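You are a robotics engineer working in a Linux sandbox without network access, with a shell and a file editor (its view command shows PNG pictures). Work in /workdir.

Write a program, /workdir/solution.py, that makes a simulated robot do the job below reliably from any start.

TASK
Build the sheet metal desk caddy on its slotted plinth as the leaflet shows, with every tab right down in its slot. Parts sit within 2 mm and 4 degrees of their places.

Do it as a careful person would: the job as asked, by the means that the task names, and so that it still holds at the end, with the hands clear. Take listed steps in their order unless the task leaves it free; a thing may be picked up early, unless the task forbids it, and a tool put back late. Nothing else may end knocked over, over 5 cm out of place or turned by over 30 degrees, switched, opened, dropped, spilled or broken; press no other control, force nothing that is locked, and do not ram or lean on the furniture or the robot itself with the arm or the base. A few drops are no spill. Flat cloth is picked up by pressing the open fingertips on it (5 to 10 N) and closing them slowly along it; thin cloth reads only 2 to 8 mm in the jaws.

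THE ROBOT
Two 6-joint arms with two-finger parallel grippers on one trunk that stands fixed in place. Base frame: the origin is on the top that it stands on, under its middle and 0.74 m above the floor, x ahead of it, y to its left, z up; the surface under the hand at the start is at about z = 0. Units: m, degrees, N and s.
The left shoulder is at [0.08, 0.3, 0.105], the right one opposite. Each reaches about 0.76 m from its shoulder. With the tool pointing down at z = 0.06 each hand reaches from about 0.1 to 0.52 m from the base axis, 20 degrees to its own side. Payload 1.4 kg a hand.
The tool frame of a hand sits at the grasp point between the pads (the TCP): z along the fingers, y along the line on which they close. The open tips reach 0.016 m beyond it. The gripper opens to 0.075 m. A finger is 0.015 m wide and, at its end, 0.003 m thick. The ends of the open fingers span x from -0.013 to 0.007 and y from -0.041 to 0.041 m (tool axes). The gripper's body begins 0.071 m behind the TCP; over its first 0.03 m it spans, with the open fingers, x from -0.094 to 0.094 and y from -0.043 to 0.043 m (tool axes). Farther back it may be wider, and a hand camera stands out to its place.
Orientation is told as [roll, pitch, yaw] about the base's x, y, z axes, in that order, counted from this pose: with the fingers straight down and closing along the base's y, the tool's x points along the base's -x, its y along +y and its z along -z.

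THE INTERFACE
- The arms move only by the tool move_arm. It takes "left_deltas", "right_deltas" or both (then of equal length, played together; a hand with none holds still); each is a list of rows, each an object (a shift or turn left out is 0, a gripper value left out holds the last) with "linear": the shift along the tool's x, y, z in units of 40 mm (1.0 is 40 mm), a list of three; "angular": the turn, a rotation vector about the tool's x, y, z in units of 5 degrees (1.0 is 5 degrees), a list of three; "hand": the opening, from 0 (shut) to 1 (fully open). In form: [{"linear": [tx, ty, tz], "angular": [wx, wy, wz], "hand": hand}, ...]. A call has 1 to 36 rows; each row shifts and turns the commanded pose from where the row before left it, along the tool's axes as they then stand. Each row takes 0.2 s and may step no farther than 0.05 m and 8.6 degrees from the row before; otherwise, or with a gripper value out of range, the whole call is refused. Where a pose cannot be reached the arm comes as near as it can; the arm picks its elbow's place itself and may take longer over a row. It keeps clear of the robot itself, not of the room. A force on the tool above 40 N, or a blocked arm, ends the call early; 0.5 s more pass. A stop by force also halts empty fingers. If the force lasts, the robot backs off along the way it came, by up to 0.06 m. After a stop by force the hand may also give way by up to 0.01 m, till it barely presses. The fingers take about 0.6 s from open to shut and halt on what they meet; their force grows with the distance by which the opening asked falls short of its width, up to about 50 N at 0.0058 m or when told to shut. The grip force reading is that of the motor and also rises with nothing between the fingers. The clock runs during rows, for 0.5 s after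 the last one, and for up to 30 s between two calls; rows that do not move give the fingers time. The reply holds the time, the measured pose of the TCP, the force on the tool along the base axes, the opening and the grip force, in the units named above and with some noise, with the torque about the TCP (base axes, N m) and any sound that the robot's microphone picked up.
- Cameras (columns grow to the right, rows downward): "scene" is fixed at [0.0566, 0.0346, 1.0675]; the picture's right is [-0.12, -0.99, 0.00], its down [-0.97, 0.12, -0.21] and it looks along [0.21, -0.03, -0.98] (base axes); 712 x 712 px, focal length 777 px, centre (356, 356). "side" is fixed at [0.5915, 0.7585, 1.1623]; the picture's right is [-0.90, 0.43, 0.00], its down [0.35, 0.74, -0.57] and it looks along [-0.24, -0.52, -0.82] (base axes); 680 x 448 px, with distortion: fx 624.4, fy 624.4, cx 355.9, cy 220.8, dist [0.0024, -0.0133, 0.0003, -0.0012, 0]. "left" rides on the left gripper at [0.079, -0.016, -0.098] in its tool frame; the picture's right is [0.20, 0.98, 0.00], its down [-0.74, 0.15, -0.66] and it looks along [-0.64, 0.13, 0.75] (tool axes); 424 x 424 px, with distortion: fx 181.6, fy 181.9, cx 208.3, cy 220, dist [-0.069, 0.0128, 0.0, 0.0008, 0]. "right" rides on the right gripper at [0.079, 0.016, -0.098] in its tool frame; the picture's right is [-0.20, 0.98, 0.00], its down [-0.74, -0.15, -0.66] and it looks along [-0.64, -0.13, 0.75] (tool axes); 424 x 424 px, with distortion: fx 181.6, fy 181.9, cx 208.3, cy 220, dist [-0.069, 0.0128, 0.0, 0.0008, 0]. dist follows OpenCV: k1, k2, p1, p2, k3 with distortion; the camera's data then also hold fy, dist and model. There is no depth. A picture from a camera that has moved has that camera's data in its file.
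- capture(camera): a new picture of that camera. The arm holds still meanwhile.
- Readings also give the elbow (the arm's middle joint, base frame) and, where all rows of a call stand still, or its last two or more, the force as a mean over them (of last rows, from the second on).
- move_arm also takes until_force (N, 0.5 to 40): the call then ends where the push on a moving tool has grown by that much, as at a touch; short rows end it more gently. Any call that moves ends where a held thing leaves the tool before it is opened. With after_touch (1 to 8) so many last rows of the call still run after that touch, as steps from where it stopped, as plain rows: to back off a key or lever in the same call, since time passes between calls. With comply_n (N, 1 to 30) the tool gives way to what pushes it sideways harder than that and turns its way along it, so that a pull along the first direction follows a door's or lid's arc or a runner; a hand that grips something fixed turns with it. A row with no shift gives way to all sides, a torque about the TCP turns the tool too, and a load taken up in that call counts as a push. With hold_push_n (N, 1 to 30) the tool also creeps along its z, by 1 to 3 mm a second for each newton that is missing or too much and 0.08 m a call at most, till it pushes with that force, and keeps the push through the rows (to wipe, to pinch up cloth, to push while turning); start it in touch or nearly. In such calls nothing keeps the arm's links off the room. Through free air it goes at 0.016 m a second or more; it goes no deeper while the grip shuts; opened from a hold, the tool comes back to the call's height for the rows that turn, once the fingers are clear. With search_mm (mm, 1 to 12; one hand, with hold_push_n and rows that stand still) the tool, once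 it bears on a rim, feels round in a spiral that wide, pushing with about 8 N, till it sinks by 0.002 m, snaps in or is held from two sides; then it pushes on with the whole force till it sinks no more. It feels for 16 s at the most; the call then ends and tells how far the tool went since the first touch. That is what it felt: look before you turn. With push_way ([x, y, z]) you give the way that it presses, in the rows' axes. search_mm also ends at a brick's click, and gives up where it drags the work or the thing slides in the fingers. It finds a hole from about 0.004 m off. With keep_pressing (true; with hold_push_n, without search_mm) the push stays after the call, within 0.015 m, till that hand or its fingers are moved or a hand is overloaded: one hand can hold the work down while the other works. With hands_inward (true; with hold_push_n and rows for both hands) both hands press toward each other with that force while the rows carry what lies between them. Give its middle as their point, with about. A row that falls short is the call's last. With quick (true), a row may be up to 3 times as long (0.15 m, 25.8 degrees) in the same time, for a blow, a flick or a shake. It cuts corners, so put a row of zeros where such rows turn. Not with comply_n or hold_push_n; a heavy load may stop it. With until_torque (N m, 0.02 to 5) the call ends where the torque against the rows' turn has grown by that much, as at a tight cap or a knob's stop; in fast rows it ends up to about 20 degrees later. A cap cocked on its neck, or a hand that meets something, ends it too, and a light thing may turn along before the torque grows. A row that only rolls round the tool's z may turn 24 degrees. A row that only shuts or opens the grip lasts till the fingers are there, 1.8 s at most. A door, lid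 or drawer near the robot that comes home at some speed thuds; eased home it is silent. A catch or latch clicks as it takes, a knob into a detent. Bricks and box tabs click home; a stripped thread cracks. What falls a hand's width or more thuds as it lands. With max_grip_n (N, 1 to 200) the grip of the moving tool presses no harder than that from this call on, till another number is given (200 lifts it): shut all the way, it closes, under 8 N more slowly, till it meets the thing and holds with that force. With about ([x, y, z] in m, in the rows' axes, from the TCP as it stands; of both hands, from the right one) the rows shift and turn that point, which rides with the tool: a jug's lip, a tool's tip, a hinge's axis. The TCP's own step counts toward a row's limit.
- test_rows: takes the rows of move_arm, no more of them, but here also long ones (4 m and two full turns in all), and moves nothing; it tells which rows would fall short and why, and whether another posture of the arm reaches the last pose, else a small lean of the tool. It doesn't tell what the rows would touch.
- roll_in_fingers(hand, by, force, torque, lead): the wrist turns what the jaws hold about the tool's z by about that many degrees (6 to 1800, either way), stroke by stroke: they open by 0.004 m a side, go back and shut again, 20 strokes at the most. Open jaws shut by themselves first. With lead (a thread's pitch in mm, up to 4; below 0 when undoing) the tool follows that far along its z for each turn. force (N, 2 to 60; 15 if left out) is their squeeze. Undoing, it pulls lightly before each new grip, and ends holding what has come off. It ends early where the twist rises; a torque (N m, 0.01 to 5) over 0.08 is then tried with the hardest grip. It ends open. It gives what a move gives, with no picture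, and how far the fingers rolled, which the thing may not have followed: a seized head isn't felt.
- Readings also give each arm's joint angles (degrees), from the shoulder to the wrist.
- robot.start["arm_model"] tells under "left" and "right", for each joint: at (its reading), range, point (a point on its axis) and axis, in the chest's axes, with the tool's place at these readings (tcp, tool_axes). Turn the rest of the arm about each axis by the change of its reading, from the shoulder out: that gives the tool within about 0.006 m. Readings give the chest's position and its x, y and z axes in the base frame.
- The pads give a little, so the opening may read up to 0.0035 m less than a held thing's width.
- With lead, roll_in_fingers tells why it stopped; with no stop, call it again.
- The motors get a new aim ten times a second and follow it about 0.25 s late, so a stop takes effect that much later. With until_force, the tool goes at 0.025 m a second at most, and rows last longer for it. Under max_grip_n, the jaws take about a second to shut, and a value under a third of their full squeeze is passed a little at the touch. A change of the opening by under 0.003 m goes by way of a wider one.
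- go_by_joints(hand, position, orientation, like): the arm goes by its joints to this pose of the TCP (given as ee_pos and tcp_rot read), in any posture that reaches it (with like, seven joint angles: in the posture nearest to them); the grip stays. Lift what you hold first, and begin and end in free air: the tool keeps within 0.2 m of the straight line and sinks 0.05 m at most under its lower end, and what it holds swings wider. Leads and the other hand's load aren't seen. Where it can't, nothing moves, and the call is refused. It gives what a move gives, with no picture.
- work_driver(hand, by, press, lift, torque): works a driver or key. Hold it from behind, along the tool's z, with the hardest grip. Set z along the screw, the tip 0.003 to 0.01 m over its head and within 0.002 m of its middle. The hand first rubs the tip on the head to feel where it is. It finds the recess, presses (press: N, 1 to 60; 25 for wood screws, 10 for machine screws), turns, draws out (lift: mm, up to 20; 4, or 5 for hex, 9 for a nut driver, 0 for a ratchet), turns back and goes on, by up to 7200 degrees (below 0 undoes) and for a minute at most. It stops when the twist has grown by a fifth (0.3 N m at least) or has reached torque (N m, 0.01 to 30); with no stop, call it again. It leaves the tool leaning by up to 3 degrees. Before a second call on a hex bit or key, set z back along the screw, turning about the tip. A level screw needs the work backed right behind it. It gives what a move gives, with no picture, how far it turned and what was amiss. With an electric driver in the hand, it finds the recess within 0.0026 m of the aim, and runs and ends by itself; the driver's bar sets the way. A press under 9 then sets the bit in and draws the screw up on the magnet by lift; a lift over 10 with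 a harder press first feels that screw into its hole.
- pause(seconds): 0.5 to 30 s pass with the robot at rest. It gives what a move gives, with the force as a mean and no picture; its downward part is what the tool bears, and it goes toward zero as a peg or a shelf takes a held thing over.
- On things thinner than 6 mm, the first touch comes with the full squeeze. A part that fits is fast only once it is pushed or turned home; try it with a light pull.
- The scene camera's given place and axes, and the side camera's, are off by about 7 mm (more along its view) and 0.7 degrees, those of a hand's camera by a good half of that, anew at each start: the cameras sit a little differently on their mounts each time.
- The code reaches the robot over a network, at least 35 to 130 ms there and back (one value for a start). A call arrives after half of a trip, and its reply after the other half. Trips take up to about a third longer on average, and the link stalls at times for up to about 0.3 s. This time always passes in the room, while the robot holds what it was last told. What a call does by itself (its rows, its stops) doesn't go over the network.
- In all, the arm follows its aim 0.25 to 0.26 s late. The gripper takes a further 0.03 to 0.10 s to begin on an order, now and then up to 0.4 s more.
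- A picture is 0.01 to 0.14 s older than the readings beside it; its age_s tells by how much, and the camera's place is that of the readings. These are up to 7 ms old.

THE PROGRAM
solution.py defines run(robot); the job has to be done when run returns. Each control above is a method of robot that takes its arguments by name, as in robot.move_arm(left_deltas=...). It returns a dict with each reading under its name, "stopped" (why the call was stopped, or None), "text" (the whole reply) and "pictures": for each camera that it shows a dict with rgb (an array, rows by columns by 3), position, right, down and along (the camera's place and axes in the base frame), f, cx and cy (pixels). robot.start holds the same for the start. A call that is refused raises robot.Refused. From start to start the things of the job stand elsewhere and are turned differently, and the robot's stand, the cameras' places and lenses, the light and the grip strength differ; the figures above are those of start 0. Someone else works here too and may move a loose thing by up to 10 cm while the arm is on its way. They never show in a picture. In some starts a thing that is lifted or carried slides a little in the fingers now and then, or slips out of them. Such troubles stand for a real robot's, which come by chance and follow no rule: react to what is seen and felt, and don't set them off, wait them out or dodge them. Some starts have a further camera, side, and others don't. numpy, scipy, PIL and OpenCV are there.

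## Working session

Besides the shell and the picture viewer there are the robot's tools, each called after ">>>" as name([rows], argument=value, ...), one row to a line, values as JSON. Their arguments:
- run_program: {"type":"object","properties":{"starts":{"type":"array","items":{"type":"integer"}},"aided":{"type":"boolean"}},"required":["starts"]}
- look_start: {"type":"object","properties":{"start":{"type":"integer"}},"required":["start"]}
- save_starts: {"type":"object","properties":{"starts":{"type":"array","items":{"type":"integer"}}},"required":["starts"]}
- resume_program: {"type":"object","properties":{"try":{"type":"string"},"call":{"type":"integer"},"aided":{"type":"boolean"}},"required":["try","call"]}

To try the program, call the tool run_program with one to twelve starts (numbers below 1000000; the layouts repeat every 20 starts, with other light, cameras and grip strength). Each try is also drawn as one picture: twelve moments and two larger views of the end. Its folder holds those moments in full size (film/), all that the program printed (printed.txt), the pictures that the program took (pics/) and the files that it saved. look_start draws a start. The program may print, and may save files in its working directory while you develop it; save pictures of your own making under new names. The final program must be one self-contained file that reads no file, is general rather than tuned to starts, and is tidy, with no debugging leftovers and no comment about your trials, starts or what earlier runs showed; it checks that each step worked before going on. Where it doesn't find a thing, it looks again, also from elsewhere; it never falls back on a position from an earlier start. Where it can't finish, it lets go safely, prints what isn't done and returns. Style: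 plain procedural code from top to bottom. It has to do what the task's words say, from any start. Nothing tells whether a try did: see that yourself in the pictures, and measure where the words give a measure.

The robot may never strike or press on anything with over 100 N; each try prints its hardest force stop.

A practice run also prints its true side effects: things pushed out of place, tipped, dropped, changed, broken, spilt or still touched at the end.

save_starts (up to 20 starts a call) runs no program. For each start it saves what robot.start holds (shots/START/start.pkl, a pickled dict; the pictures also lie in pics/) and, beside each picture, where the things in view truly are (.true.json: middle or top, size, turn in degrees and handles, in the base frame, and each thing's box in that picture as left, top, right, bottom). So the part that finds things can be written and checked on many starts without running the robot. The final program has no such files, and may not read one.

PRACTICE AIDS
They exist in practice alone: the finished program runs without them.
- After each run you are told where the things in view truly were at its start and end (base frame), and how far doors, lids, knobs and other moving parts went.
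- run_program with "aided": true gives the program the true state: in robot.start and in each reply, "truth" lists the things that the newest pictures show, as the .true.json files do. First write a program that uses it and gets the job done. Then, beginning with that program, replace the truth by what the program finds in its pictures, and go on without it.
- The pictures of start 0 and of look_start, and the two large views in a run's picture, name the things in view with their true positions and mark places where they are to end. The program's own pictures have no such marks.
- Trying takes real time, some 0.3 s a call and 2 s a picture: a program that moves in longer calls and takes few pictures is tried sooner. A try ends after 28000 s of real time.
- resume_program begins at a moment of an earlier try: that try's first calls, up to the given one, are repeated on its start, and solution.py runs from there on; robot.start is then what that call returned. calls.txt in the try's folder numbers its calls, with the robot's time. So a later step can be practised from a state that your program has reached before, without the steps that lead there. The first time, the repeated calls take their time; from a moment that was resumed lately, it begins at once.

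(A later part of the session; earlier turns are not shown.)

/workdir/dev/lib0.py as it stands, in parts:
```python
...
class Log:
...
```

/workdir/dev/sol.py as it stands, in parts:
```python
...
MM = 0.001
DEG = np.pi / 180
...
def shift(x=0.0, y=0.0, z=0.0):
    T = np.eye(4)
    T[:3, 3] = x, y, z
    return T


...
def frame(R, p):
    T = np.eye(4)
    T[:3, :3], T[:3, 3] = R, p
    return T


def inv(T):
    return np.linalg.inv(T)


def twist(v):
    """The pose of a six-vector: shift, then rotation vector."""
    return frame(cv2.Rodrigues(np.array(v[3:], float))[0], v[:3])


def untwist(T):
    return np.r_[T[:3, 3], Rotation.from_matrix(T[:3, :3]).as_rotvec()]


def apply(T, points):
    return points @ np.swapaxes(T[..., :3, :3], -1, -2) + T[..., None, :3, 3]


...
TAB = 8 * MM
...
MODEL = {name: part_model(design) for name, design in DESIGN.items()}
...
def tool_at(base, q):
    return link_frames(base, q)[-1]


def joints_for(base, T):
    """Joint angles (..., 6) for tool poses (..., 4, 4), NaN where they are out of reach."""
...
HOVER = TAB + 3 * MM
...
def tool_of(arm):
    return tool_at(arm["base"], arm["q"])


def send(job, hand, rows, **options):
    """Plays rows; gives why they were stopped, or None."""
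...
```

```bash
cd /workdir && cat src/g_move.py src/h_job.py dev/lib0.py dev/viz.py dev/build.py
```

```text
# ---------------------------------------------------------------- moving

class Stuck(Exception):
    """The job can't go on."""


def take_readings(job, reply):
    for hand in HANDS:
        arm = job[hand]
        arm["q"] = joints_for(arm["base"], read_tool(reply, hand)) + arm["offsets"]
        arm["opening"] = reply[hand + "_grip_width"]
        arm["force"] = np.array(reply[hand + "_ft_force"])
    job["reply"] = reply
    return reply["stopped"]


def tool_of(arm):
    return tool_at(arm["base"], arm["q"])


def send(job, hand, rows, **options):
    """Plays rows; gives why they were stopped, or None."""
    for start in range(0, len(rows), 36):
        stopped = take_readings(job, job["robot"].move_arm(**{hand + "_deltas": rows[start:start + 36]}, **options))
        if stopped:
            return stopped
    return None


def play(job, hand, route, pace=0.03, opening=None, **options):
    """Moves an arm through these postures, slowly near both ends."""
    arm = job[hand]
    route = filled(arm, [arm["q"], *route], 0.033)
    gone = np.r_[0, np.cumsum(lengths(arm, route))]
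    path = [route[0]]
    for i in range(1, len(route)):
        step = min(pace, 0.012 + 0.4 * min(gone[i - 1], gone[-1] - gone[i]))
        path += list(filled(arm, route[i - 1:i + 1], step)[1:])
    poses = tool_at(arm["base"], np.array(path) - arm["offsets"])
    steps = [untwist(inv(a) @ b) for a, b in zip(poses, poses[1:])]
    rows = [{"linear": (step[:3] / 0.04).tolist(), "angular": (step[3:] / (5 * DEG)).tolist()} for step in steps]
    if opening is not None:
        rows[0]["hand"] = float(min(opening / FULL_OPENING, 1))
    return send(job, hand, rows, **options)


def set_jaws(job, hand, opening):
    send(job, hand, [{"hand": float(min(opening / FULL_OPENING, 1))}, {}, {}])


def load_of(job, hand):
    """The corners, in the tool's frame, of what a hand holds."""
    held = job["held"]
    return apply(inv(held["grasp"]), MODEL[held["name"]]["hull"]) if held and held["hand"] == hand else None


def travel(job, hand, goal, opening=None):
    """Takes an arm through free air to a posture; tells whether it got there."""
    arm, load = job[hand], load_of(job, hand)
    room = surroundings(job, hand, [job["held"]["name"]] if job["held"] else [])
    route = find_route(arm, arm["q"], goal, max(arm["opening"], opening or 0), room, load)
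    if route is None:
        print("DEV no route", hand, np.degrees(goal).round())
        return False
    stopped = play(job, hand, route, opening=opening)
    if stopped:
        print("DEV travel stopped", stopped)
    return not stopped and lengths(arm, np.array([arm["q"], goal]))[0] < 0.012


def park(job, hand):
    goal = PARK + [(22 if hand == "left" else -15) * DEG, 0, 0, 0, 0, 0]
    return np.abs(job[hand]["q"] - goal).max() < 10 * DEG or travel(job, hand, goal)


def other_hand(hand):
    return HANDS[1 - HANDS.index(hand)]


# ---------------------------------------------------------------- looking

def look(job, camera):
    """A new picture, with its camera's true pose, the solids in front of it and the pixels to disregard."""
    view = make_view(job["robot"].capture(camera=camera)["pictures"][camera])
    if camera in HANDS:
        arm = job[camera]
        view["joints"] = joints_for(arm["base"], view["pose"] @ inv(arm["nominal"]))
        view["pose"] = tool_at(arm["base"], view["joints"] + arm["offsets"]) @ arm["mount"]
    else:
        view["pose"] = job["scene fix"] @ view["pose"]
    return with_robot(job, view, camera)


def with_robot(job, view, camera):
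    solids, balls = [*FITTINGS], []
    for hand in HANDS:
        arm = job[hand]
        if hand == camera:
            solids += list(apply(view["pose"] @ inv(arm["mount"]), hand_solids(arm["opening"])[:7]))
        else:
            solids += list(apply(tool_of(arm), hand_solids(arm["opening"])))
            balls += list(np.c_[arm_balls(arm["base"], arm["q"])])
    view["robot"] = shade(view, solids, balls)
    view["screens"] = planes_of(apply(inv(view["pose"]), np.array(solids[len(FITTINGS):])))
    return view


def hidden_from(job, view, pale=False):
    """The pixels in which no loose part is to be looked for."""
    solids = [] if job["leaflet"] is None else list(apply(job["leaflet"], LEAFLET))
    if pale and PLINTH in job["pose"]:
        solids += [apply(job["pose"][name], MODEL[name]["hull"]) for name in [PLINTH] + job["placed"]]
    return view["robot"] | shade(view, solids)


def in_clear_view(view, hidden, points):
    """Which of these points show well enough for a part to be recognised there."""
    eye = view["pose"][:3, 3]
    seen = apply(inv(view["pose"]), points)
    pixels = project(view, seen)
    columns, rows = np.clip(pixels.round().astype(int), 0, np.array(hidden.shape[::-1]) - 1).T
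    return (in_picture(view, pixels, 8) & ~hidden[rows, columns] & (seen[:, 2] > 0.02)
            & (eye[2] > 0.55 * norm(points - eye)))


def at_rest(view, T, rest, level=0.0):
    """The resting pose nearest to a pose seen in the camera's frame, along its line of sight."""
    eye, pose = view["pose"][:3, 3], view["pose"] @ T @ inv(rest)
    spot = eye + (pose[:3, 3] - eye) * (level - eye[2]) / (pose[2, 3] - eye[2])
    return shift(*spot) @ turn(2, yaw_of(pose)) @ rest


def loose_parts(job):
    return [name for name in DESIGN if name not in job["placed"] and not (job["held"] and job["held"]["name"] == name)]


def note_parts(job, view, names):
    """Brings the places of these loose parts up to date; gives the fits of those that show."""
    fits = {}
    for name in names:
        hidden, rests = hidden_from(job, view, DESIGN[name]["hue"] is None), MODEL[name]["rests"]
        fit = find_part(view, name, hidden, view["screens"], rests if name in job["fallen"] else rests[:1])
        if fit and fit["score"] > 0.85 and fit["share"] > 0.6:
            fits[name] = fit
            job["pose"][name] = at_rest(view, fit["pose"], fit["rest"])
            y = job["pose"][name][1, 3]
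            job["sides"] = min(job["sides"][0], y - 0.12), max(job["sides"][1], y + 0.14)
        elif name in job["pose"] and in_clear_view(view, hidden, apply(job["pose"][name], MODEL[name]["cloud"])).mean() > 0.9:
            print("DEV lost", name, fit and (fit["score"], fit["share"]))
            del job["pose"][name]
    return fits


def lookouts(job, hand):
    """Postures high over the table that are free now, and the hand camera's poses in them."""
    arm, chance = job[hand], np.random.default_rng(0)
    bearing, radius, height, lean, roll = chance.uniform((-2, 0.12, 0.14, -0.5, -1.9), (2, 0.44, 0.2, 0.15, 1.9), (900, 5)).T
    T = turn(2, bearing) @ turn(1, lean) @ turn(0, chance.normal(0, 0.2, 900)) @ turn(2, roll) @ FINGERS_DOWN
    T[:, :3, 3] = np.c_[arm["base"][0] + radius * np.cos(bearing), arm["base"][1] + radius * np.sin(bearing), height]
    q = joints_for(arm["base"], T)
    q = q[reachable(arm, q, 6 * DEG)]
    q = q[clearance(arm, q, FULL_OPENING, dict(surroundings(job, hand), floor=0.1)) > 0.022]
    return q, tool_at(arm["base"], q) @ arm["mount"]


def in_sight(cameras, points):
    """For each hand camera's pose, which points would lie in the part of its picture that the fingers leave free."""
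    x, y, z = np.moveaxis(apply(inv(cameras), points), -1, 0)
    return ((np.abs(x) < 0.9 * z) & (y > -0.95 * z) & (y < -0.1 * z)
            & (cameras[:, 2:3, 3] > 0.58 * np.sqrt(x * x + y * y + z * z)))


def look_around(job, notice):
    """Shows notice new pictures, of the table's least seen places first, until it is content."""
    places = np.array(list(itertools.product(np.arange(-0.03, 0.62, 0.03), np.arange(-0.63, 0.64, 0.03), [0.03])))
    interest = np.ones(len(places))
    camera, visited = "scene", []
    for _ in range(20):
        view = look(job, camera)
        if notice(view):
            return True
        hidden = hidden_from(job, view)
        interest *= np.where(in_clear_view(view, cv2.dilate(hidden.astype(np.uint8), np.ones((15, 15))) > 0, places), 0.15, 1)
        if job["leaflet"] is not None:
            interest *= outside(planes_of(apply(job["leaflet"], LEAFLET)), places * [1, 1, 0.2]) > 0
        if camera != "scene":
            camera = "scene"
            continue
        choices = []
        for hand in HANDS:
            q, cameras = lookouts(job, hand)
            choices += list(zip(in_sight(cameras, places) @ interest, itertools.repeat(hand), map(tuple, q)))
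        for _, hand, q in [choice for choice in sorted(choices, reverse=True) if choice[2] not in visited][:6]:
            visited.append(q)
            if (job["held"] or park(job, other_hand(hand))) and travel(job, hand, np.array(q), FULL_OPENING):
                camera = hand
                break
    return False


def locate_parts(job):
    """Looks where the loose parts are now, and searches for any whose place is unknown."""
    def notice(view):
        note_parts(job, view, [name for name in loose_parts(job) if "joints" not in view or name not in job["pose"]])
        return all(name in job["pose"] for name in loose_parts(job))

    return look_around(job, notice)


def calibrate(job):
    """Finds how far the joints truly stand from their readings, from views of the plinth."""
    sightings = []
    for hand in HANDS:
        arm, used = job[hand], []
        q, cameras = lookouts(job, hand)
        corners = apply(job["pose"][PLINTH], MODEL[PLINTH]["hull"][1::2] * 0.8)
        merit = in_sight(cameras, corners).sum(1) - 8 * norm(cameras[:, :3, 3] - corners.mean(0))
        while len(used) < 7 and sum(s[0] == hand for s in sightings) < 3:
            novelty = np.min([norm(q - u) for u in used], 0) if used else 0
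            used.append(q[np.argmax(merit + np.minimum(novelty, 1.8) - 5 * (novelty == 0))])
            if travel(job, hand, used[-1]):
                view = look(job, hand)
                fit = find_plinth(view)
                print("DEV calib", hand, np.degrees(used[-1]).round(), fit and fit["count"])
                if fit and fit["count"] > 100:
                    sightings.append((hand, view["joints"], fit["pose"]))
        park(job, hand)
    if not sightings:
        raise Stuck("the hand cameras don't see the plinth")

    def misses(v):
        plinth = shift(v[12], v[13], PLINTH_TOP) @ turn(2, v[14])
        rows = [v[:12] / np.tile([1.5, 0.6, 0.6, 2.5, 1.5, 3.5], 2) / DEG / 2]
        for hand, q, seen in sightings:
            camera = tool_at(job[hand]["base"], q + v[:12].reshape(2, 6)[HANDS.index(hand)]) @ job[hand]["mount"]
            rows.append(untwist(inv(plinth) @ camera @ seen) / np.repeat([1.5 * MM, 0.4 * DEG], 3) / 2)
        return np.concatenate(rows)

    v = np.r_[np.zeros(12), job["pose"][PLINTH][:2, 3], yaw_of(job["pose"][PLINTH])]
    for loss in ("soft_l1", "cauchy"):
        v = least_squares(misses, v, loss=loss, x_scale=0.01).x
    print("DEV offsets", np.degrees(v[:12]).round(1), v[12:14].round(4), np.degrees(v[14]).round(1), "worst", np.abs(misses(v)[12:]).reshape(-1, 6).max(1).round(1))
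    for hand, offsets in zip(HANDS, v[:12].reshape(2, 6)):
        job[hand]["offsets"] = offsets
    take_readings(job, job["reply"])
    job["pose"][PLINTH] = shift(v[12], v[13], PLINTH_TOP) @ turn(2, v[14])


def set_out(robot):
    """The job's state, as far as the start tells it."""
    job = {"robot": robot, "pose": {}, "placed": [], "held": None, "failed": [], "fallen": set(), "leaflet": None,
           "sides": (-0.5, 0.52), "scene fix": SAME}
    for hand in HANDS:
        view = make_view(robot.start["pictures"][hand])
        nominal = inv(read_tool(robot.start, hand)) @ view["pose"]
        mount, share = find_mount(view, nominal, robot.start[hand + "_grip_width"])
        job[hand] = dict(base=SHOULDER[hand], offsets=np.zeros(6), nominal=nominal, mount=mount if share > 0.5 else nominal)
    take_readings(job, robot.start)
    return job


def survey(job):
    """Raises the arms, finds the leaflet and the plinth, and brings arms and cameras into one frame."""
    view = with_robot(job, make_view(job["robot"].start["pictures"]["scene"]), "scene")
    job["leaflet"] = find_leaflet(view, view["robot"])
    for hand in HANDS:
        arm = job[hand]
        play(job, hand, leaned_out(arm, (shift(-0.06, 0, 0.035) @ tool_of(arm))[None]))
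        park(job, hand)

    def notice(view):
        if job["leaflet"] is None:
            job["leaflet"] = find_leaflet(view, view["robot"])
        fit = find_plinth(view)
        if fit:
            job["pose"][PLINTH] = at_rest(view, fit["pose"], SAME, PLINTH_TOP)
        return fit

    if not look_around(job, notice):
        raise Stuck("the plinth is nowhere to be seen")
    calibrate(job)
    view = look(job, "scene")
    fit = find_plinth(view)
    if fit:
        seen, plinth = view["pose"] @ fit["pose"], job["pose"][PLINTH]
        job["scene fix"] = shift(*plinth[:3, 3]) @ turn(2, yaw_of(plinth) - yaw_of(seen)) @ shift(*-seen[:3, 3])
        view["pose"] = job["scene fix"] @ view["pose"]
        leaflet = find_leaflet(view, with_robot(job, view, "scene")["robot"])
        job["leaflet"] = job["leaflet"] if leaflet is None else leaflet


# ---------------------------------------------------------------- handling a part

def assembly_of(job):
    return [(MODEL[PLINTH], SAME)] + [(MODEL[name], inv(job["pose"][PLINTH]) @ job["pose"][name]) for name in job["placed"]]


def move_assembly(job, plinth):
    change = plinth @ inv(job["pose"][PLINTH])
    for name in [PLINTH] + job["placed"]:
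        job["pose"][name] = change @ job["pose"][name]


def best_fit(view, members, guess, known, screens, starts, good):
    """Fits from the guess and, unless that matches well, from other starts too."""
    best = fit_body(view, members, guess, known, screens, (3, 2, 1.5, 1.2))
    for start in starts:
        if best["share"] > good:
            break
        fit = fit_body(view, members, guess, known, screens, start=start)
        best = max(best, fit, key=lambda f: f["share"] * f["count"])
    return best


def see_held(job, view, screens=NO_SOLIDS):
    """Measures how the held part sits in the fingers; gives its fit, or None where it isn't there."""
    held = job["held"]
    to_camera, place = inv(job[held["hand"]]["mount"]), inv(held["grasp"])
    slides = sorted(itertools.product((0, -6, 6), (0, 6, -6, 13), (0, -8, 8, -18, 18)), key=lambda s: norm(np.array(s)))
    starts = [to_camera @ shift(x * MM, 0, z * MM) @ turn(1, angle * DEG) @ place for x, z, angle in slides]
    fit = best_fit(view, [(MODEL[held["name"]], SAME)], to_camera @ place, spread(4, 4),
                   np.concatenate([view["screens"], screens]), starts, 0.85)
    print("DEV held %.2f %d" % (fit["share"], fit["count"]), dev(untwist(inv(to_camera @ place) @ fit["pose"])))
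    if fit["share"] < 0.6 or fit["count"] < 40:
        return None
    held["grasp"] = inv(fit["pose"]) @ to_camera
    return fit


def see_assembly(job, view, screens):
    """Measures where the plinth stands; gives its fit, or None where it isn't near its last place."""
    plinth = job["pose"][PLINTH]
    guess = inv(view["pose"]) @ plinth
    starts = [guess @ shift(x * MM, y * MM) for x, y in itertools.product((0, -5, 5), repeat=2)]
    fit = best_fit(view, assembly_of(job), guess, resting(plinth, 4, 1.5, 2, 0.5),
                   np.concatenate([view["screens"], screens]), starts, 0.8)
    print("DEV asm %.2f %d" % (fit["share"], fit["count"]), dev(untwist(inv(guess) @ fit["pose"])))
    if fit["share"] < 0.55 or fit["count"] < 30:
        return None
    return fit


def dev(v):
    return np.round(np.r_[v[:3] / MM, v[3:] / DEG], 2)


def pick(job, name, plan):
    """Takes a part off the table; tells whether it is in the hand."""
    hand, grasp = plan["hand"], plan["grasp"]
    arm, planned = job[hand], job["pose"][name]
    model = MODEL[name]
    if not park(job, other_hand(hand)) or not travel(job, hand, way_out(arm, planned @ grasp)[-1], plan["width"] + 2 * SPARE):
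        return False
    for _ in range(3):
        view = look(job, hand)
        fit = note_parts(job, view, [name]).get(name)
        if not fit:
            print("DEV part not seen")
            return False
        seen = min((view["pose"] @ fit["pose"] @ turn(2, k * 2 * np.pi / model["turns"]) for k in range(model["turns"])),
                   key=lambda pose: norm(untwist(inv(planned) @ pose)[3:]))
        change = untwist(inv(planned) @ seen)
        print("DEV pick %.2f %.2f" % (fit["score"], fit["share"]), dev(change))
        way = way_out(arm, seen @ grasp, 0.5 * DEG)
        if norm(change[:3]) > 0.015 or norm(change[3:]) > 15 * DEG or np.isnan(way).any():
            return False
        if lengths(arm, np.array([arm["q"], way[-1]]))[0] < 5 * MM:
            break
        play(job, hand, way[-1:])
    stopped = play(job, hand, way[::-1], until_force=14)
    print("DEV down", stopped, dev(untwist(inv(seen @ grasp) @ tool_of(arm))))
    if lengths(arm, np.array([arm["q"], way[0]]))[0] > 5 * MM:
        play(job, hand, way[1:])
        return False
    set_jaws(job, hand, 0)
    job["held"] = dict(name=name, hand=hand, grasp=grasp, width=plan["width"])
    del job["pose"][name]
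    stopped = play(job, hand, way[1:3])
    print("DEV lifted", stopped, arm["opening"])
    return see_held(job, look(job, hand)) is not None


def sight(job):
    """The held part's pose in the frame of its nearest seat, from a new picture; or None."""
    held = job["held"]
    model, arm = MODEL[held["name"]], job[held["hand"]]
    view = look(job, held["hand"])
    around = np.concatenate([MODEL[name]["planes"] @ inv(job["pose"][name]) @ view["pose"] for name in [PLINTH] + job["placed"]])
    part = see_held(job, view, around)
    plinth = part and see_assembly(job, view, model["planes"] @ inv(part["pose"]))
    if not plinth:
        return None
    move_assembly(job, at_rest(view, plinth["pose"], SAME, PLINTH_TOP))
    poses = inv(plinth["pose"] @ inv(job["pose"][PLINTH]) @ seats(job, held["name"])) @ part["pose"]
    pose = poses[np.argmax(poses[:, 0, 0])]
    print("DEV sight", dev(untwist(pose)), "tips", (apply(pose, model["tips"]) - model["tips"]).mean(0).round(5) / MM, "F", arm["force"])
    return pose


def steer(job, pose, wanted, **options):
    """Moves the held part from one pose to another, both in its seat's frame."""
    held = job["held"]
    arm = job[held["hand"]]
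    q = joints_for(arm["base"], tool_of(arm) @ inv(held["grasp"]) @ inv(pose) @ wanted @ held["grasp"])
    return play(job, held["hand"], [q], **options)


def tab_error(name, pose):
    """How far the worst tab's end is from standing over its slot."""
    tips = MODEL[name]["tips"]
    return np.abs(apply(pose, tips) - tips)[:, :2].max()


import numpy as np, pickle, time, os
from scipy.spatial.transform import Rotation as Ro
np.set_printoptions(precision=4,suppress=True,linewidth=170)
R0=np.diag([-1.,1,-1])
def rpy(r): return Ro.from_euler('xyz',r,degrees=True).as_matrix()@R0
def torpy(R): return Ro.from_matrix(R@R0.T).as_euler('xyz',degrees=True)
def mk(R,p):
    T=np.eye(4);T[:3,:3]=R;T[:3,3]=p;return T
def pose(r,s): return mk(rpy(r[s+'_tcp_rot']),r[s+'_ee_pos'])
def rot(v): return Ro.from_rotvec(v).as_matrix()
def rv(R): return Ro.from_matrix(R).as_rotvec()
class Log:
    def __init__(s,robot): s.r=robot;s.L=[('start',{},robot.start)];s.start=robot.start;s.Refused=robot.Refused
    def __getattr__(s,n):
        f=getattr(s.r,n)
        def g(**k):
            t=time.time();o=f(**k);s.L.append((n,k,o));s.dt=time.time()-t;return o
        return g
    def save(s): pickle.dump(s.L,open('log.pkl','wb'))
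def rows_to(A,B,hand=None,step=.03,ang=6,n=None):
    d=B[:3,3]-A[:3,3];w=rv(A[:3,:3].T@B[:3,:3])
    n=n or max(1,int(np.ceil(max(np.linalg.norm(d)/step,np.degrees(np.linalg.norm(w))/ang))))
    out=[]
    for i in range(n):
        R=A[:3,:3]@rot(w*i/n)
        r={'linear':[float(x) for x in R.T@d/n/.04],'angular':[float(x) for x in np.degrees(w)/n/5]}
        if hand is not None: r['hand']=hand
        out.append(r)
    return out
def show(r,s,C=None,tag=''):
    T=pose(r,s)
    e='' if C is None else ' err %s %s'%(np.round((T[:3,3]-C[:3,3])*1000,1),np.round(np.degrees(rv(T[:3,:3]@C[:3,:3].T)),1))
    print(tag,'t',r['clock'],s,r[s+'_ee_pos'],r[s+'_tcp_rot'],e,'F',r[s+'_ft_force'],'w',r[s+'_grip_width'],r[s+'_grip_force'],'q',r[s+'_joint angles'],r['stopped'])
import sys;sys.path.insert(0,'/workdir/dev')
import build
from sol import *
import pickle,json
np.set_printoptions(precision=3,suppress=True,linewidth=170)
NONE=np.zeros((0,6,4));I4=np.eye(4)
def nice(v): return np.round(np.r_[v[:3]/MM,v[3:]/DEG],2)
def draw(rgb,view,items,box=None,S=4,gamma=.75,wire=()):
    """items: (model,T_cam,screens)"""
    pts=[];
    for m,T,sc in items:
        s=visible_edges(view,m,T,sc);pts.append((project(view,apply(T,s[0])),s[4]))
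    if box is None:
        a=pts[0][0];box=[*np.maximum(a.min(0)-10,0).astype(int),*(a.max(0)+10).astype(int)]
    im=rgb[box[1]:box[3],box[0]:box[2],::-1];im=(255*(im/255)**gamma).astype(np.uint8)
    im=cv2.resize(im,None,fx=S,fy=S,interpolation=cv2.INTER_CUBIC)
    f=lambda p:tuple(int(x) for x in np.round(((p-box[:2])+.5)*S*16-8))
    for a,o in pts:
        for p,k in zip(a,o): cv2.circle(im,f(p),18,(255,0,255) if k else (255,255,0),-1,cv2.LINE_AA,4)
    for B in wire:
        for i in range(8):
            for b in (1,2,4):
                if not i&b:
                    L=project(view,np.linspace(B[i],B[i|b],6))
                    for p,q in zip(L,L[1:]): cv2.line(im,f(p),f(q),(0,255,0),1,cv2.LINE_AA,4)
    return im
def sheet(ims,cols,out='/workdir/v/a.png'):
    h=max(i.shape[0] for i in ims);w=max(i.shape[1] for i in ims)
    ims=[cv2.copyMakeBorder(i,0,h-i.shape[0],0,w-i.shape[1],0) for i in ims]
    while len(ims)%cols: ims.append(ims[0]*0)
    cv2.imwrite(out,np.vstack([np.hstack(ims[i:i+cols]) for i in range(0,len(ims),cols)]))
def caps(run):
    L=pickle.load(open(f'/workdir/runs/{run}/log.pkl','rb'));out={}
    for i,(n,k,o) in enumerate(L):
        if 'clock' in o: last=o
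        if n=='capture': out[i]=(k['camera'],o['pictures'][k['camera']],last)
    return out
def plots(rows,W=1300,H=170):
    """rows: list of lists of series"""
    ims=[]
    for ss in rows:
        im=np.full((H,W,3),255,np.uint8);lo=min(np.min(s) for s in ss);hi=max(np.max(s) for s in ss)+1e-9
        for s,c in zip(ss,((200,80,0),(0,0,220),(0,150,0),(0,0,0))):
            p=np.c_[np.linspace(50,W-5,len(s)),(H-6)-(np.array(s)-lo)/(hi-lo)*(H-12)].astype(np.int32)
            cv2.polylines(im,[p],False,c,1,cv2.LINE_AA)
            for x in p: cv2.circle(im,tuple(map(int,x)),2,c,-1)
        cv2.putText(im,'%.2f'%hi,(0,12),0,.4,(0,0,0));cv2.putText(im,'%.2f'%lo,(0,H-4),0,.4,(0,0,0));im[-1]=0;ims.append(im)
    sheet(ims,1)
import glob,sys,os
src=''.join(open(f).read() for f in sorted(glob.glob('/workdir/src/*.py'))).rstrip()+'\n'
open('/workdir/dev/sol.py','w').write(src)
```

```bash
cd /workdir && cat > solution.py <<'EOF'
import sys,os,io,contextlib
sys.path.insert(0,'/workdir/dev')
from sol import *
from lib0 import Log
import pickle
def quiet(f,*a):
    with contextlib.redirect_stdout(io.StringIO()): return f(*a)
def run(robot):
    R=Log(robot);rng=np.random.default_rng(0)
    job=pickle.load(open('/workdir/runs/007_start0/job.pkl','rb'));job['robot']=R
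    held=job['held'];hand=held['hand'];arm=job[hand];B=arm['base'];tips=MODEL[held['name']]['tips']
    def move(a,b,n,**k):
        T=tool_of(arm);q=joints_for(B,T@inv(held['grasp'])@inv(a)@b@held['grasp'])
        P=tool_at(B,np.linspace(arm['q'],q,n+1)-arm['offsets'])
        return send(job,hand,[{'linear':(d[:3]/.04).tolist(),'angular':(d[3:]/5/DEG).tolist()} for d in (untwist(inv(x)@y) for x,y in zip(P,P[1:]))],**k)
    def err(p): return (apply(p,tips)-tips).mean(0)
    res=[]
    for ep,(D,n,g) in enumerate([(12,3,.7),(15,4,.7),(12,8,.7),(15,2,.7)]*4):
        pose=quiet(sight,job)
        move(pose,shift(*rng.normal(0,1.5*MM,2),HOVER+6*MM),3)
        pose=quiet(sight,job);anchor=pose@held['grasp']@inv(tool_of(arm))
        felt=lambda:anchor@tool_of(arm)@inv(held['grasp'])
        move(pose,shift(z=HOVER),3)
        out=[]
        for k in range(20):
            p=felt();h=err(p)
            if k==0: move(p,shift(z=TAB-5*MM),n)
            else: move(p,shift(z=TAB-h[2]-(D-3)*MM)@p,n)
            p=felt();e=err(p)
            out.append('%5.1f %5.1f %5.1f > %5.1f %5.1f %5.1f F%s'%(*h/MM,*e/MM,arm['force']))
            if e[2]<TAB-2*MM: break
            v=untwist(p);c=shift(-g*e[0],-g*e[1],D*MM)@twist(np.r_[0,0,0,-.5*v[3:]])
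            move(p,shift(*(c[:3,3]+e))@frame(c[:3,:3],[0,0,0])@shift(*-e)@p,3)
        print('EP',ep,D,n,g,'pecks',k+1);print('\n'.join(out));res.append(k+1)
        p=felt();move(p,shift(z=HOVER+10*MM-err(p)[2])@p,4)
    print(np.array(res).reshape(-1,4))
EOF
python dev/build.py
```

```text
(no output)
```

>>> resume_program(try="007_start0", call=44)

```text
start 0: the program ran to its end; ended at 301 s after 168 calls; force stops 0; side effects: dc letters is still touched; picture: runs/013_start0/film.png
truly, at the start (base frame, m): slotted plinth middle [0.247, 0.019, 0.009], turned -28.0 degrees; tall letter pocket middle [0.359, 0.397, 0.047], turned -65.0 degrees; note pocket middle [0.519, -0.236, 0.029], turned 78.0 degrees; tall pen tube middle [0.291, -0.234, 0.049], turned 64.0 degrees; middle pen tube middle [0.287, 0.218, 0.039], turned -174.0 degrees; short pen tube middle [0.422, -0.326, 0.029], turned -33.0 degrees; clip well middle [0.212, 0.222, 0.016], turned -75.0 degrees; ticket pocket middle [0.41, -0.165, 0.023], turned 133.0 degrees; leaflet middle [0.57, 0.094, 0.133], turned -87.0 degrees
truly, at the end (base frame, m): slotted plinth middle [0.247, 0.019, 0.009], turned -28.0 degrees; tall letter pocket middle [0.207, 0.07, 0.074], turned -28.0 degrees; note pocket middle [0.519, -0.236, 0.029], turned 78.0 degrees; tall pen tube middle [0.291, -0.234, 0.049], turned 64.0 degrees; middle pen tube middle [0.287, 0.218, 0.039], turned -174.0 degrees; short pen tube middle [0.422, -0.326, 0.029], turned -33.0 degrees; clip well middle [0.212, 0.222, 0.016], turned -75.0 degrees; ticket pocket middle [0.41, -0.165, 0.023], turned 133.0 degrees; leaflet middle [0.57, 0.094, 0.133], turned -87.0 degrees
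0.4 -0.4  2.3]
 -0.6   0.1  13.7 >   0.0  -0.1   7.2 F[0.6 0.9 3.8]
 -0.6  -0.2  11.2 >   0.5  -0.2   7.2 F[ 1.3 -0.6  4.9]
 -1.4   0.0  10.8 >   0.4   0.1   7.1 F[ 1.3 -1.5  4.5]
 -0.9   0.6  11.2 >   1.0  -0.4   7.3 F[ 2.4 -1.9  5.8]
 -1.2   0.7  10.9 >   0.4   0.1   7.3 F[ 1.4 -1.3  4.9]
 -1.3   1.2   9.5 >   0.1   0.2   7.5 F[ 1.6 -1.3  4.5]
 -0.7   0.8  11.8 >   1.1   0.1   2.7 F[-0.1  0.6 -0.7]
EP 7 15 2 0.7 pecks 6
 -1.5  -1.0  11.9 >  -1.2  -1.0   7.5 F[ 1.7 -0.9  3.7]
  0.0  -0.7  17.1 >   1.8  -1.6   7.1 F[ 3.2 -1.8  8.9]
 -2.2   0.1  10.6 >   0.2  -0.4   7.0 F[ 1.1 -2.1  8.5]
 -1.4  -0.1  11.0 >   1.0  -0.6   7.4 F[ 1.5 -1.5  7.1]
 -2.4   0.1  11.7 >  -0.0  -0.3   7.1 F[ 2.2 -2.2  7.6]
 -2.1   0.7  10.4 >   0.6   0.9  -0.1 F[ 0.2 -0.2 -0.2]
EP 8 12 3 0.7 pecks 1
  0.3  -0.2  13.1 >   0.7  -0.6   4.2 F[ 1.8 -1.5 -0.4]
EP 9 15 4 0.7 pecks 3
 -0.9   0.5  12.3 >   0.2   0.1   7.6 F[ 1.5 -0.4  4. ]
 -0.1   0.4  15.6 >   1.4  -1.1   7.4 F[0.6 0.5 5.9]
 -1.0   0.2  12.8 >   0.2  -0.2  -0.6 F[ 1.4 -0.8  2.3]
EP 10 12 8 0.7 pecks 6
  1.3   0.3  13.5 >   0.2   0.4   7.2 F[ 2.2 -1.   3.4]
 -0.4   0.1  13.6 >   0.6  -0.5   7.5 F[ 2.5 -0.9  4.8]
  0.1   0.3  12.2 >  -0.1   0.5   7.4 F[ 1.5 -1.5  5.6]
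 -0.5   0.3  11.1 >   0.7  -0.5   7.1 F[ 1.9 -0.8  8.8]
 -1.5   0.4  10.2 >  -0.5   0.1   7.5 F[ 1.6 -0.5  5.1]
 -1.1   0.2  11.5 >   0.5  -0.7   1.5 F[-0.2  0.7  0. ]
EP 11 15 2 0.7 pecks 1
 -0.3   0.4  11.8 >   0.5  -0.2   4.4 F[0.1 0.1 0.7]
EP 12 12 3 0.7 pecks 1
  1.1  -1.4  13.7 >   0.9  -0.2   4.1 F[ 0.3  0.4 -0.2]
EP 13 15 4 0.7 pecks 10
  0.9  -0.7  13.1 >   0.5  -0.4   7.3 F[ 1.  -1.3  2.6]
 -0.8   0.8  16.0 >  -0.1  -0.1   7.2 F[ 3.3 -2.2  7.5]
 -1.6   1.1  11.1 >  -0.2   0.1   7.1 F[ 3.5 -2.8  8.2]
 -1.8   1.1  10.6 >   0.0   0.2   7.0 F[2.3 0.2 7.2]
 -0.5   0.2  11.9 >   1.5  -0.4   7.2 F[ 3.  -3.3  9.5]
 -1.5   0.4  10.5 >   0.2  -0.4   7.0 F[ 3.5 -1.8  7.2]
 -1.9   0.4  11.3 >  -0.0   0.2   6.9 F[1. 0. 8.]
 -1.9   0.3  10.8 >   0.6  -0.4   7.1 F[ 1.4 -1.9  8.1]
 -1.8   0.3  10.7 >   0.2   0.3   7.0 F[ 2.9 -1.5  6.6]
 -1.7   0.5  12.0 >   0.5  -0.1  -0.3 F[0.8 0.  2.7]
EP 14 12 8 0.7 pecks 2
  1.2  -0.4  13.1 >   0.3  -0.1   7.5 F[ 2.2 -0.1  5. ]
 -0.6  -0.4  14.6 >   0.5  -0.1   0.8 F[-0.7  0.   0.2]
EP 15 15 2 0.7 pecks 3
  0.0  -0.5  13.3 >   0.2   0.4   7.3 F[ 2.2 -1.9  3.2]
 -2.0   1.3  15.8 >  -0.0  -0.6   6.8 F[ 2.  -0.1  7.9]
 -1.7   0.8  11.6 >   1.0   0.2  -0.1 F[ 0.  -0.6  0.4]
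[[ 3  1  1  2]
 [ 1  3  8  6]
 [ 1  3  6  1]
 [ 1 10  2  3]]
```

```bash
cd /workdir && cat > solution.py <<'EOF'
import sys,os,io,contextlib
sys.path.insert(0,'/workdir/dev')
from sol import *
from lib0 import Log
import pickle
def quiet(f,*a):
    with contextlib.redirect_stdout(io.StringIO()): return f(*a)
def run(robot):
    R=Log(robot);rng=np.random.default_rng(0)
    job=pickle.load(open('/workdir/runs/007_start0/job.pkl','rb'));job['robot']=R
    held=job['held'];hand=held['hand'];arm=job[hand];B=arm['base'];tips=MODEL[held['name']]['tips']
    def move(a,b,n,**k):
        T=tool_of(arm);q=joints_for(B,T@inv(held['grasp'])@inv(a)@b@held['grasp'])
        P=tool_at(B,np.linspace(arm['q'],q,n+1)-arm['offsets'])
        return send(job,hand,[{'linear':(d[:3]/.04).tolist(),'angular':(d[3:]/5/DEG).tolist()} for d in (untwist(inv(x)@y) for x,y in zip(P,P[1:]))],**k)
    def err(p): return (apply(p,tips)-tips).mean(0)
    res=[]
    for ep,(D,n,F) in enumerate([(8,8,2),(8,8,4),(8,12,1)]*4):
        pose=quiet(sight,job)
        move(pose,shift(*rng.normal(0,1.5*MM,2),HOVER+6*MM),3)
        pose=quiet(sight,job);anchor=pose@held['grasp']@inv(tool_of(arm))
        felt=lambda:anchor@tool_of(arm)@inv(held['grasp'])
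        move(pose,shift(z=HOVER),3)
        out=[];g=.7
        for k in range(15):
            p=felt();h=err(p);f0=arm['force']
            send(job,hand,[{}]*n,hold_push_n=F,push_way=(-tool_of(arm)[2,:3]).tolist())
            if ep<2 and k==0: print(job['reply']['text'][:900])
            p=felt();e=err(p);s=err(quiet(sight,job)) if ep<3 else e*0
            out.append('%5.1f %5.1f %5.1f > %5.1f %5.1f %5.1f | %5.1f %5.1f %5.1f F%s %s'%(*h/MM,*e/MM,*s/MM,f0,arm['force']))
            if e[2]<TAB-2*MM: break
            v=untwist(p);c=shift(-g*e[0],-g*e[1],(D+4)*MM)@twist(np.r_[0,0,0,-.5*v[3:]])
            move(p,shift(*(c[:3,3]+e))@frame(c[:3,:3],[0,0,0])@shift(*-e)@p,3)
        print('EP',ep,D,n,F,'pecks',k+1);print('\n'.join(out));res.append(k+1)
        p=felt();move(p,shift(z=HOVER+10*MM-err(p)[2])@p,4)
    print(np.array(res).reshape(-1,3))
EOF
python dev/build.py
```

```text
(no output)
```

>>> resume_program(try="007_start0", call=44)

```text
start 0: the program ran to its end; ended at 456 s after 215 calls; force stops 0; side effects: dc letters is still touched; picture: runs/014_start0/film.png
truly, at the start (base frame, m): slotted plinth middle [0.247, 0.019, 0.009], turned -28.0 degrees; tall letter pocket middle [0.359, 0.397, 0.047], turned -65.0 degrees; note pocket middle [0.519, -0.236, 0.029], turned 78.0 degrees; tall pen tube middle [0.291, -0.234, 0.049], turned 64.0 degrees; middle pen tube middle [0.287, 0.218, 0.039], turned -174.0 degrees; short pen tube middle [0.422, -0.326, 0.029], turned -33.0 degrees; clip well middle [0.212, 0.222, 0.016], turned -75.0 degrees; ticket pocket middle [0.41, -0.165, 0.023], turned 133.0 degrees; leaflet middle [0.57, 0.094, 0.133], turned -87.0 degrees
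truly, at the end (base frame, m): slotted plinth middle [0.247, 0.019, 0.009], turned -28.0 degrees; tall letter pocket middle [0.207, 0.068, 0.082], turned -28.0 degrees; note pocket middle [0.519, -0.236, 0.029], turned 78.0 degrees; tall pen tube middle [0.291, -0.234, 0.049], turned 64.0 degrees; middle pen tube middle [0.287, 0.218, 0.039], turned -174.0 degrees; short pen tube middle [0.422, -0.326, 0.029], turned -33.0 degrees; clip well middle [0.212, 0.222, 0.016], turned -75.0 degrees; ticket pocket middle [0.41, -0.165, 0.023], turned 133.0 degrees; leaflet middle [0.57, 0.094, 0.133], turned -87.0 degrees
1.0  23.6 |  -0.0  -0.0   0.0 F[-0.3  1.2 -1.7] [ 0.3  0.2 -0.6]
 -0.8  -0.3  33.1 >   0.0  -0.3  24.9 |   0.0  -0.0   0.0 F[-0.7  0.8 -2.3] [-0.1 -0.2 -0.5]
 -0.2  -0.5  34.0 >   0.9  -0.7  26.7 |   0.0  -0.0   0.0 F[ 0.2  0.2 -2.6] [-0.5 -0.7 -0.4]
 -0.3  -0.2  35.3 >  -0.1  -0.8  27.5 |  -0.0  -0.0   0.0 F[-0.4  0.4 -1.3] [ 0.2 -0.7 -1.5]
EP 9 8 8 2 pecks 1
  0.1   0.6  11.8 >   0.8   0.3  -0.4 |   0.0   0.0  -0.0 F[-0.6  0.  -1. ] [ 0.9 -1.6  2.1]
EP 10 8 8 4 pecks 6
  0.1   0.0  13.3 >   0.7  -0.0   7.3 |   0.0  -0.0   0.0 F[-2.5  1.6 -1.2] [ 1.8 -1.1  5. ]
 -0.1   0.6  11.7 >   0.4  -0.6   7.6 |   0.0  -0.0   0.0 F[-0.9  1.5 -2.3] [ 0.6 -1.5  5.2]
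 -0.6   0.5  12.7 >   0.7  -0.3   7.5 |   0.0  -0.0   0.0 F[-1.4  2.3 -2.4] [ 0.9 -1.2  4.8]
 -0.7   0.2  12.3 >   0.3  -0.1   7.5 |   0.0  -0.0   0.0 F[-2.2  2.4 -1.1] [ 1.4 -0.2  4.8]
 -0.6   0.1  12.0 >   0.4  -0.5   7.3 |   0.0  -0.0   0.0 F[-0.8 -0.1 -0.3] [ 1.2 -1.2  4.4]
 -0.9   0.4  12.0 >  -0.0  -0.6   2.5 |  -0.0  -0.0   0.0 F[-0.7  0.5 -2.1] [-0.2  0.3 -0.3]
EP 11 8 12 1 pecks 15
 -1.8   0.9  11.3 >  -1.6   0.5   7.8 |  -0.0   0.0   0.0 F[ 1.8 -1.2  0.7] [ 1.3 -1.   1.8]
 -1.7   1.2  16.2 >  -0.7  -0.2   8.4 |  -0.0  -0.0   0.0 F[-0.3  1.1 -1.7] [ 0.2  1.4 -1.5]
 -1.6   1.0  17.5 >   0.1   0.3  10.8 |   0.0   0.0   0.0 F[-0.7  0.4 -1.3] [-1.2 -0.4  0.1]
 -1.1   0.9  19.5 >  -0.1   0.7  11.2 |  -0.0   0.0   0.0 F[-0.9  1.2 -1.4] [ 0.5  0.6 -0.9]
 -1.0   0.6  19.7 >   0.8  -0.2  12.3 |   0.0  -0.0   0.0 F[ 1.3  0.1 -1.4] [ 0.4 -0.6  0.1]
 -1.4   1.2  20.2 >   0.2   0.2  13.4 |   0.0   0.0   0.0 F[-0.6 -0.8 -1.6] [ 0.4 -0.2 -0.5]
 -1.4   1.6  21.9 >   0.2   0.4  14.0 |   0.0   0.0   0.0 F[-1.4  0.  -2.7] [-0.5 -0.6 -0.5]
 -0.6   0.4  23.5 >  -0.3   0.3  16.1 |  -0.0   0.0   0.0 F[ 0.5  0.  -0.4] [-1.1  0.4 -1.4]
 -0.2  -0.7  24.6 >   0.2  -1.6  17.5 |   0.0  -0.0   0.0 F[ 0.2 -0.5 -1.4] [ 1.4 -0.4 -0.1]
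 -0.2  -0.6  26.7 >   0.6  -0.8  19.1 |   0.0  -0.0   0.0 F[-0.5  0.3 -0.7] [ 0.2 -1.1 -0.5]
 -1.0  -0.1  28.1 >   0.5  -1.3  22.7 |   0.0  -0.0   0.0 F[-2.4  1.4 -3. ] [ 0.1 -0.1  0.3]
 -0.5  -0.7  31.4 >   0.2  -0.9  23.9 |   0.0  -0.0   0.0 F[-0.2  1.3 -1.9] [ 0.1  0.  -0.5]
 -1.0   0.2  32.8 >   0.5  -0.8  26.0 |   0.0  -0.0   0.0 F[-1.5  0.8 -2.8] [-1.  -1.5 -2.2]
 -1.2   0.0  33.8 >  -0.2  -0.1  27.0 |  -0.0  -0.0   0.0 F[-1.5  0.8 -1.1] [-0.5 -0.4 -0.5]
 -0.5  -1.1  36.4 >  -0.5  -0.5  28.3 |  -0.0  -0.0   0.0 F[ 0.5  0.3 -1.3] [-0.4  0.   0.4]
[[ 4  1  1]
 [ 1 11 15]
 [ 3  6 15]
 [ 1  6 15]]
```

```bash
cd /workdir && head -60 runs/014_start0/printed.txt
```

```text
clock: 117.4
left_ee_pos: [0.2134, 0.0807, 0.1048]
left_tcp_rot: [-1.3, -0.8, -25.3]
left_ft_force: [0.5, 0.3, 2.2]
left_mean force: [0.89, -0.62, 1.75]
left_moment: [-0.05, -0.04, 0.05]
left_grip_width: 0.0017
left_grip_force: 50.0
left_joint angles: [50.5, 6.5, 0.0, 102.2, 70.0, 89.1, 25.2]
left_elbow: [0.0916, 0.2591, 0.3676]
right_ee_pos: [0.2759, -0.3583, 0.2776]
right_tcp_rot: [0.1, -40.9, -14.9]
right_ft_force: [-0.7, 0.3, 0.2]
right_mean force: [0.18, 0.45, 0.03]
right_moment: [0.01, -0.01, -0.02]
right_grip_width: 0.075
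right_grip_force: 0.0
right_joint angles: [-15.4, -27.9, 0.0, 95.2, 71.7, 89.6, -0.3]
right_elbow: [-0.038, -0.2748, 0.3386]
left joints allow a turn about the tool's z of: [150.0, -90.0]
chest position: [-0.0002, 0.0002, 0.1049]
chest axes: [[1.0, 0.0, 0.0], [0.0, 1.0, 0.0], [0.0, 0.0, 1.0]]
EP 0 8 8 2 pecks 4
  0.5  -1.5  13.5 >   0.7  -1.5   7.3 |  -0.2  -1.2   7.8 F[ 0.4 -1.1  0.2] [0.5 0.3 2.2]
 -1.5  -0.8  13.0 >   0.4  -1.3   7.3 |  -0.5  -1.0   8.0 F[ 1.  -1.1 -1.3] [ 1.1 -1.2  2.4]
 -0.9   0.3  12.5 >   0.2  -0.3   7.4 |  -0.5  -0.2   8.0 F[-0.1 -1.2 -2.1] [ 0.3 -2.2  1.5]
 -0.4   0.2  14.1 >   1.1  -0.5   4.9 |   1.0  -0.1   5.1 F[-0.9 -0.5 -2. ] [ 0.5  0.2 -0.8]
clock: 134.5
left_ee_pos: [0.2149, 0.082, 0.0968]
left_tcp_rot: [-1.4, -1.1, -25.0]
left_ft_force: [1.5, -1.2, 4.6]
left_mean force: [0.59, -1.0, 2.44]
left_moment: [0.09, 0.13, -0.03]
left_grip_width: 0.0017
left_grip_force: 50.5
left_joint angles: [50.1, 6.3, 0.0, 104.2, 67.9, 89.3, 25.1]
left_elbow: [0.091, 0.2606, 0.3652]
right_ee_pos: [0.2758, -0.3583, 0.2777]
right_tcp_rot: [0.1, -40.9, -14.9]
right_ft_force: [0.6, 0.0, 0.8]
right_mean force: [0.29, 0.28, 0.0]
right_moment: [-0.07, -0.02, -0.03]
right_grip_width: 0.075
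right_grip_force: 0.0
right_joint angles: [-15.4, -27.9, 0.0, 95.2, 71.8, 89.6, -0.3]
right_elbow: [-0.038, -0.2748, 0.3386]
left joints allow a turn about the tool's z of: [150.0, -90.0]
chest position: [-0.0002, 0.0002, 0.1049]
chest axes: [[1.0, 0.0, 0.0], [0.0, 1.0, 0.0], [0.0, 0.0, 1.0]]
EP 1 8 8 4 pecks 1
  0.6  -0.2  12.7 >   1.2  -0.6  -0.3 |   0.7   0.1  -0.3 F[ 0.  -0.5 -0.3] [ 1.5 -1.2  4.6]
EP 2 8 12 1 pecks 1
  0.7  -0.3  14.1 >   0.7  -1.0   5.4 |   0.7  -0.0   5.4 F[ 1.1 -0.9 -0.8] [ 0.5 -0.2 -0.7]
EP 3 8 8 2 pecks 1
  0.9  -0.4  13.1 >   0.7  -0.7   0.9 |   0.0  -0.0   0.0 F[ 0.9 -0.2  0.3] [-0.7  0.8 -0.2]
EP 4 8 8 4 pecks 11
 -0.4  -0.3  13.3 >   0.2  -1.4   7.4 |   0.0  -0.0   0.0 F[ 0.4 -0.5  0. ] [ 1.1 -0.9  5.4]
 -1.1  -0.3  11.5 >  -0.4  -0.6   7.3 |  -0.0  -0.0   0.0 F[-0.2  0.7 -1.1] [ 2.1 -1.7  4.2]
 -1.2   0.3  11.6 >  -0.0  -0.7   7.2 |  -0.0  -0.0   0.0 F[-0.9  1.  -0.6] [ 1.8 -0.9  4.2]
 -0.3   0.3  12.5 >   0.8  -0.6   7.2 |   0.0  -0.0   0.0 F[-0.2  1.1 -1.8] [ 0.7 -2.   4.4]
```

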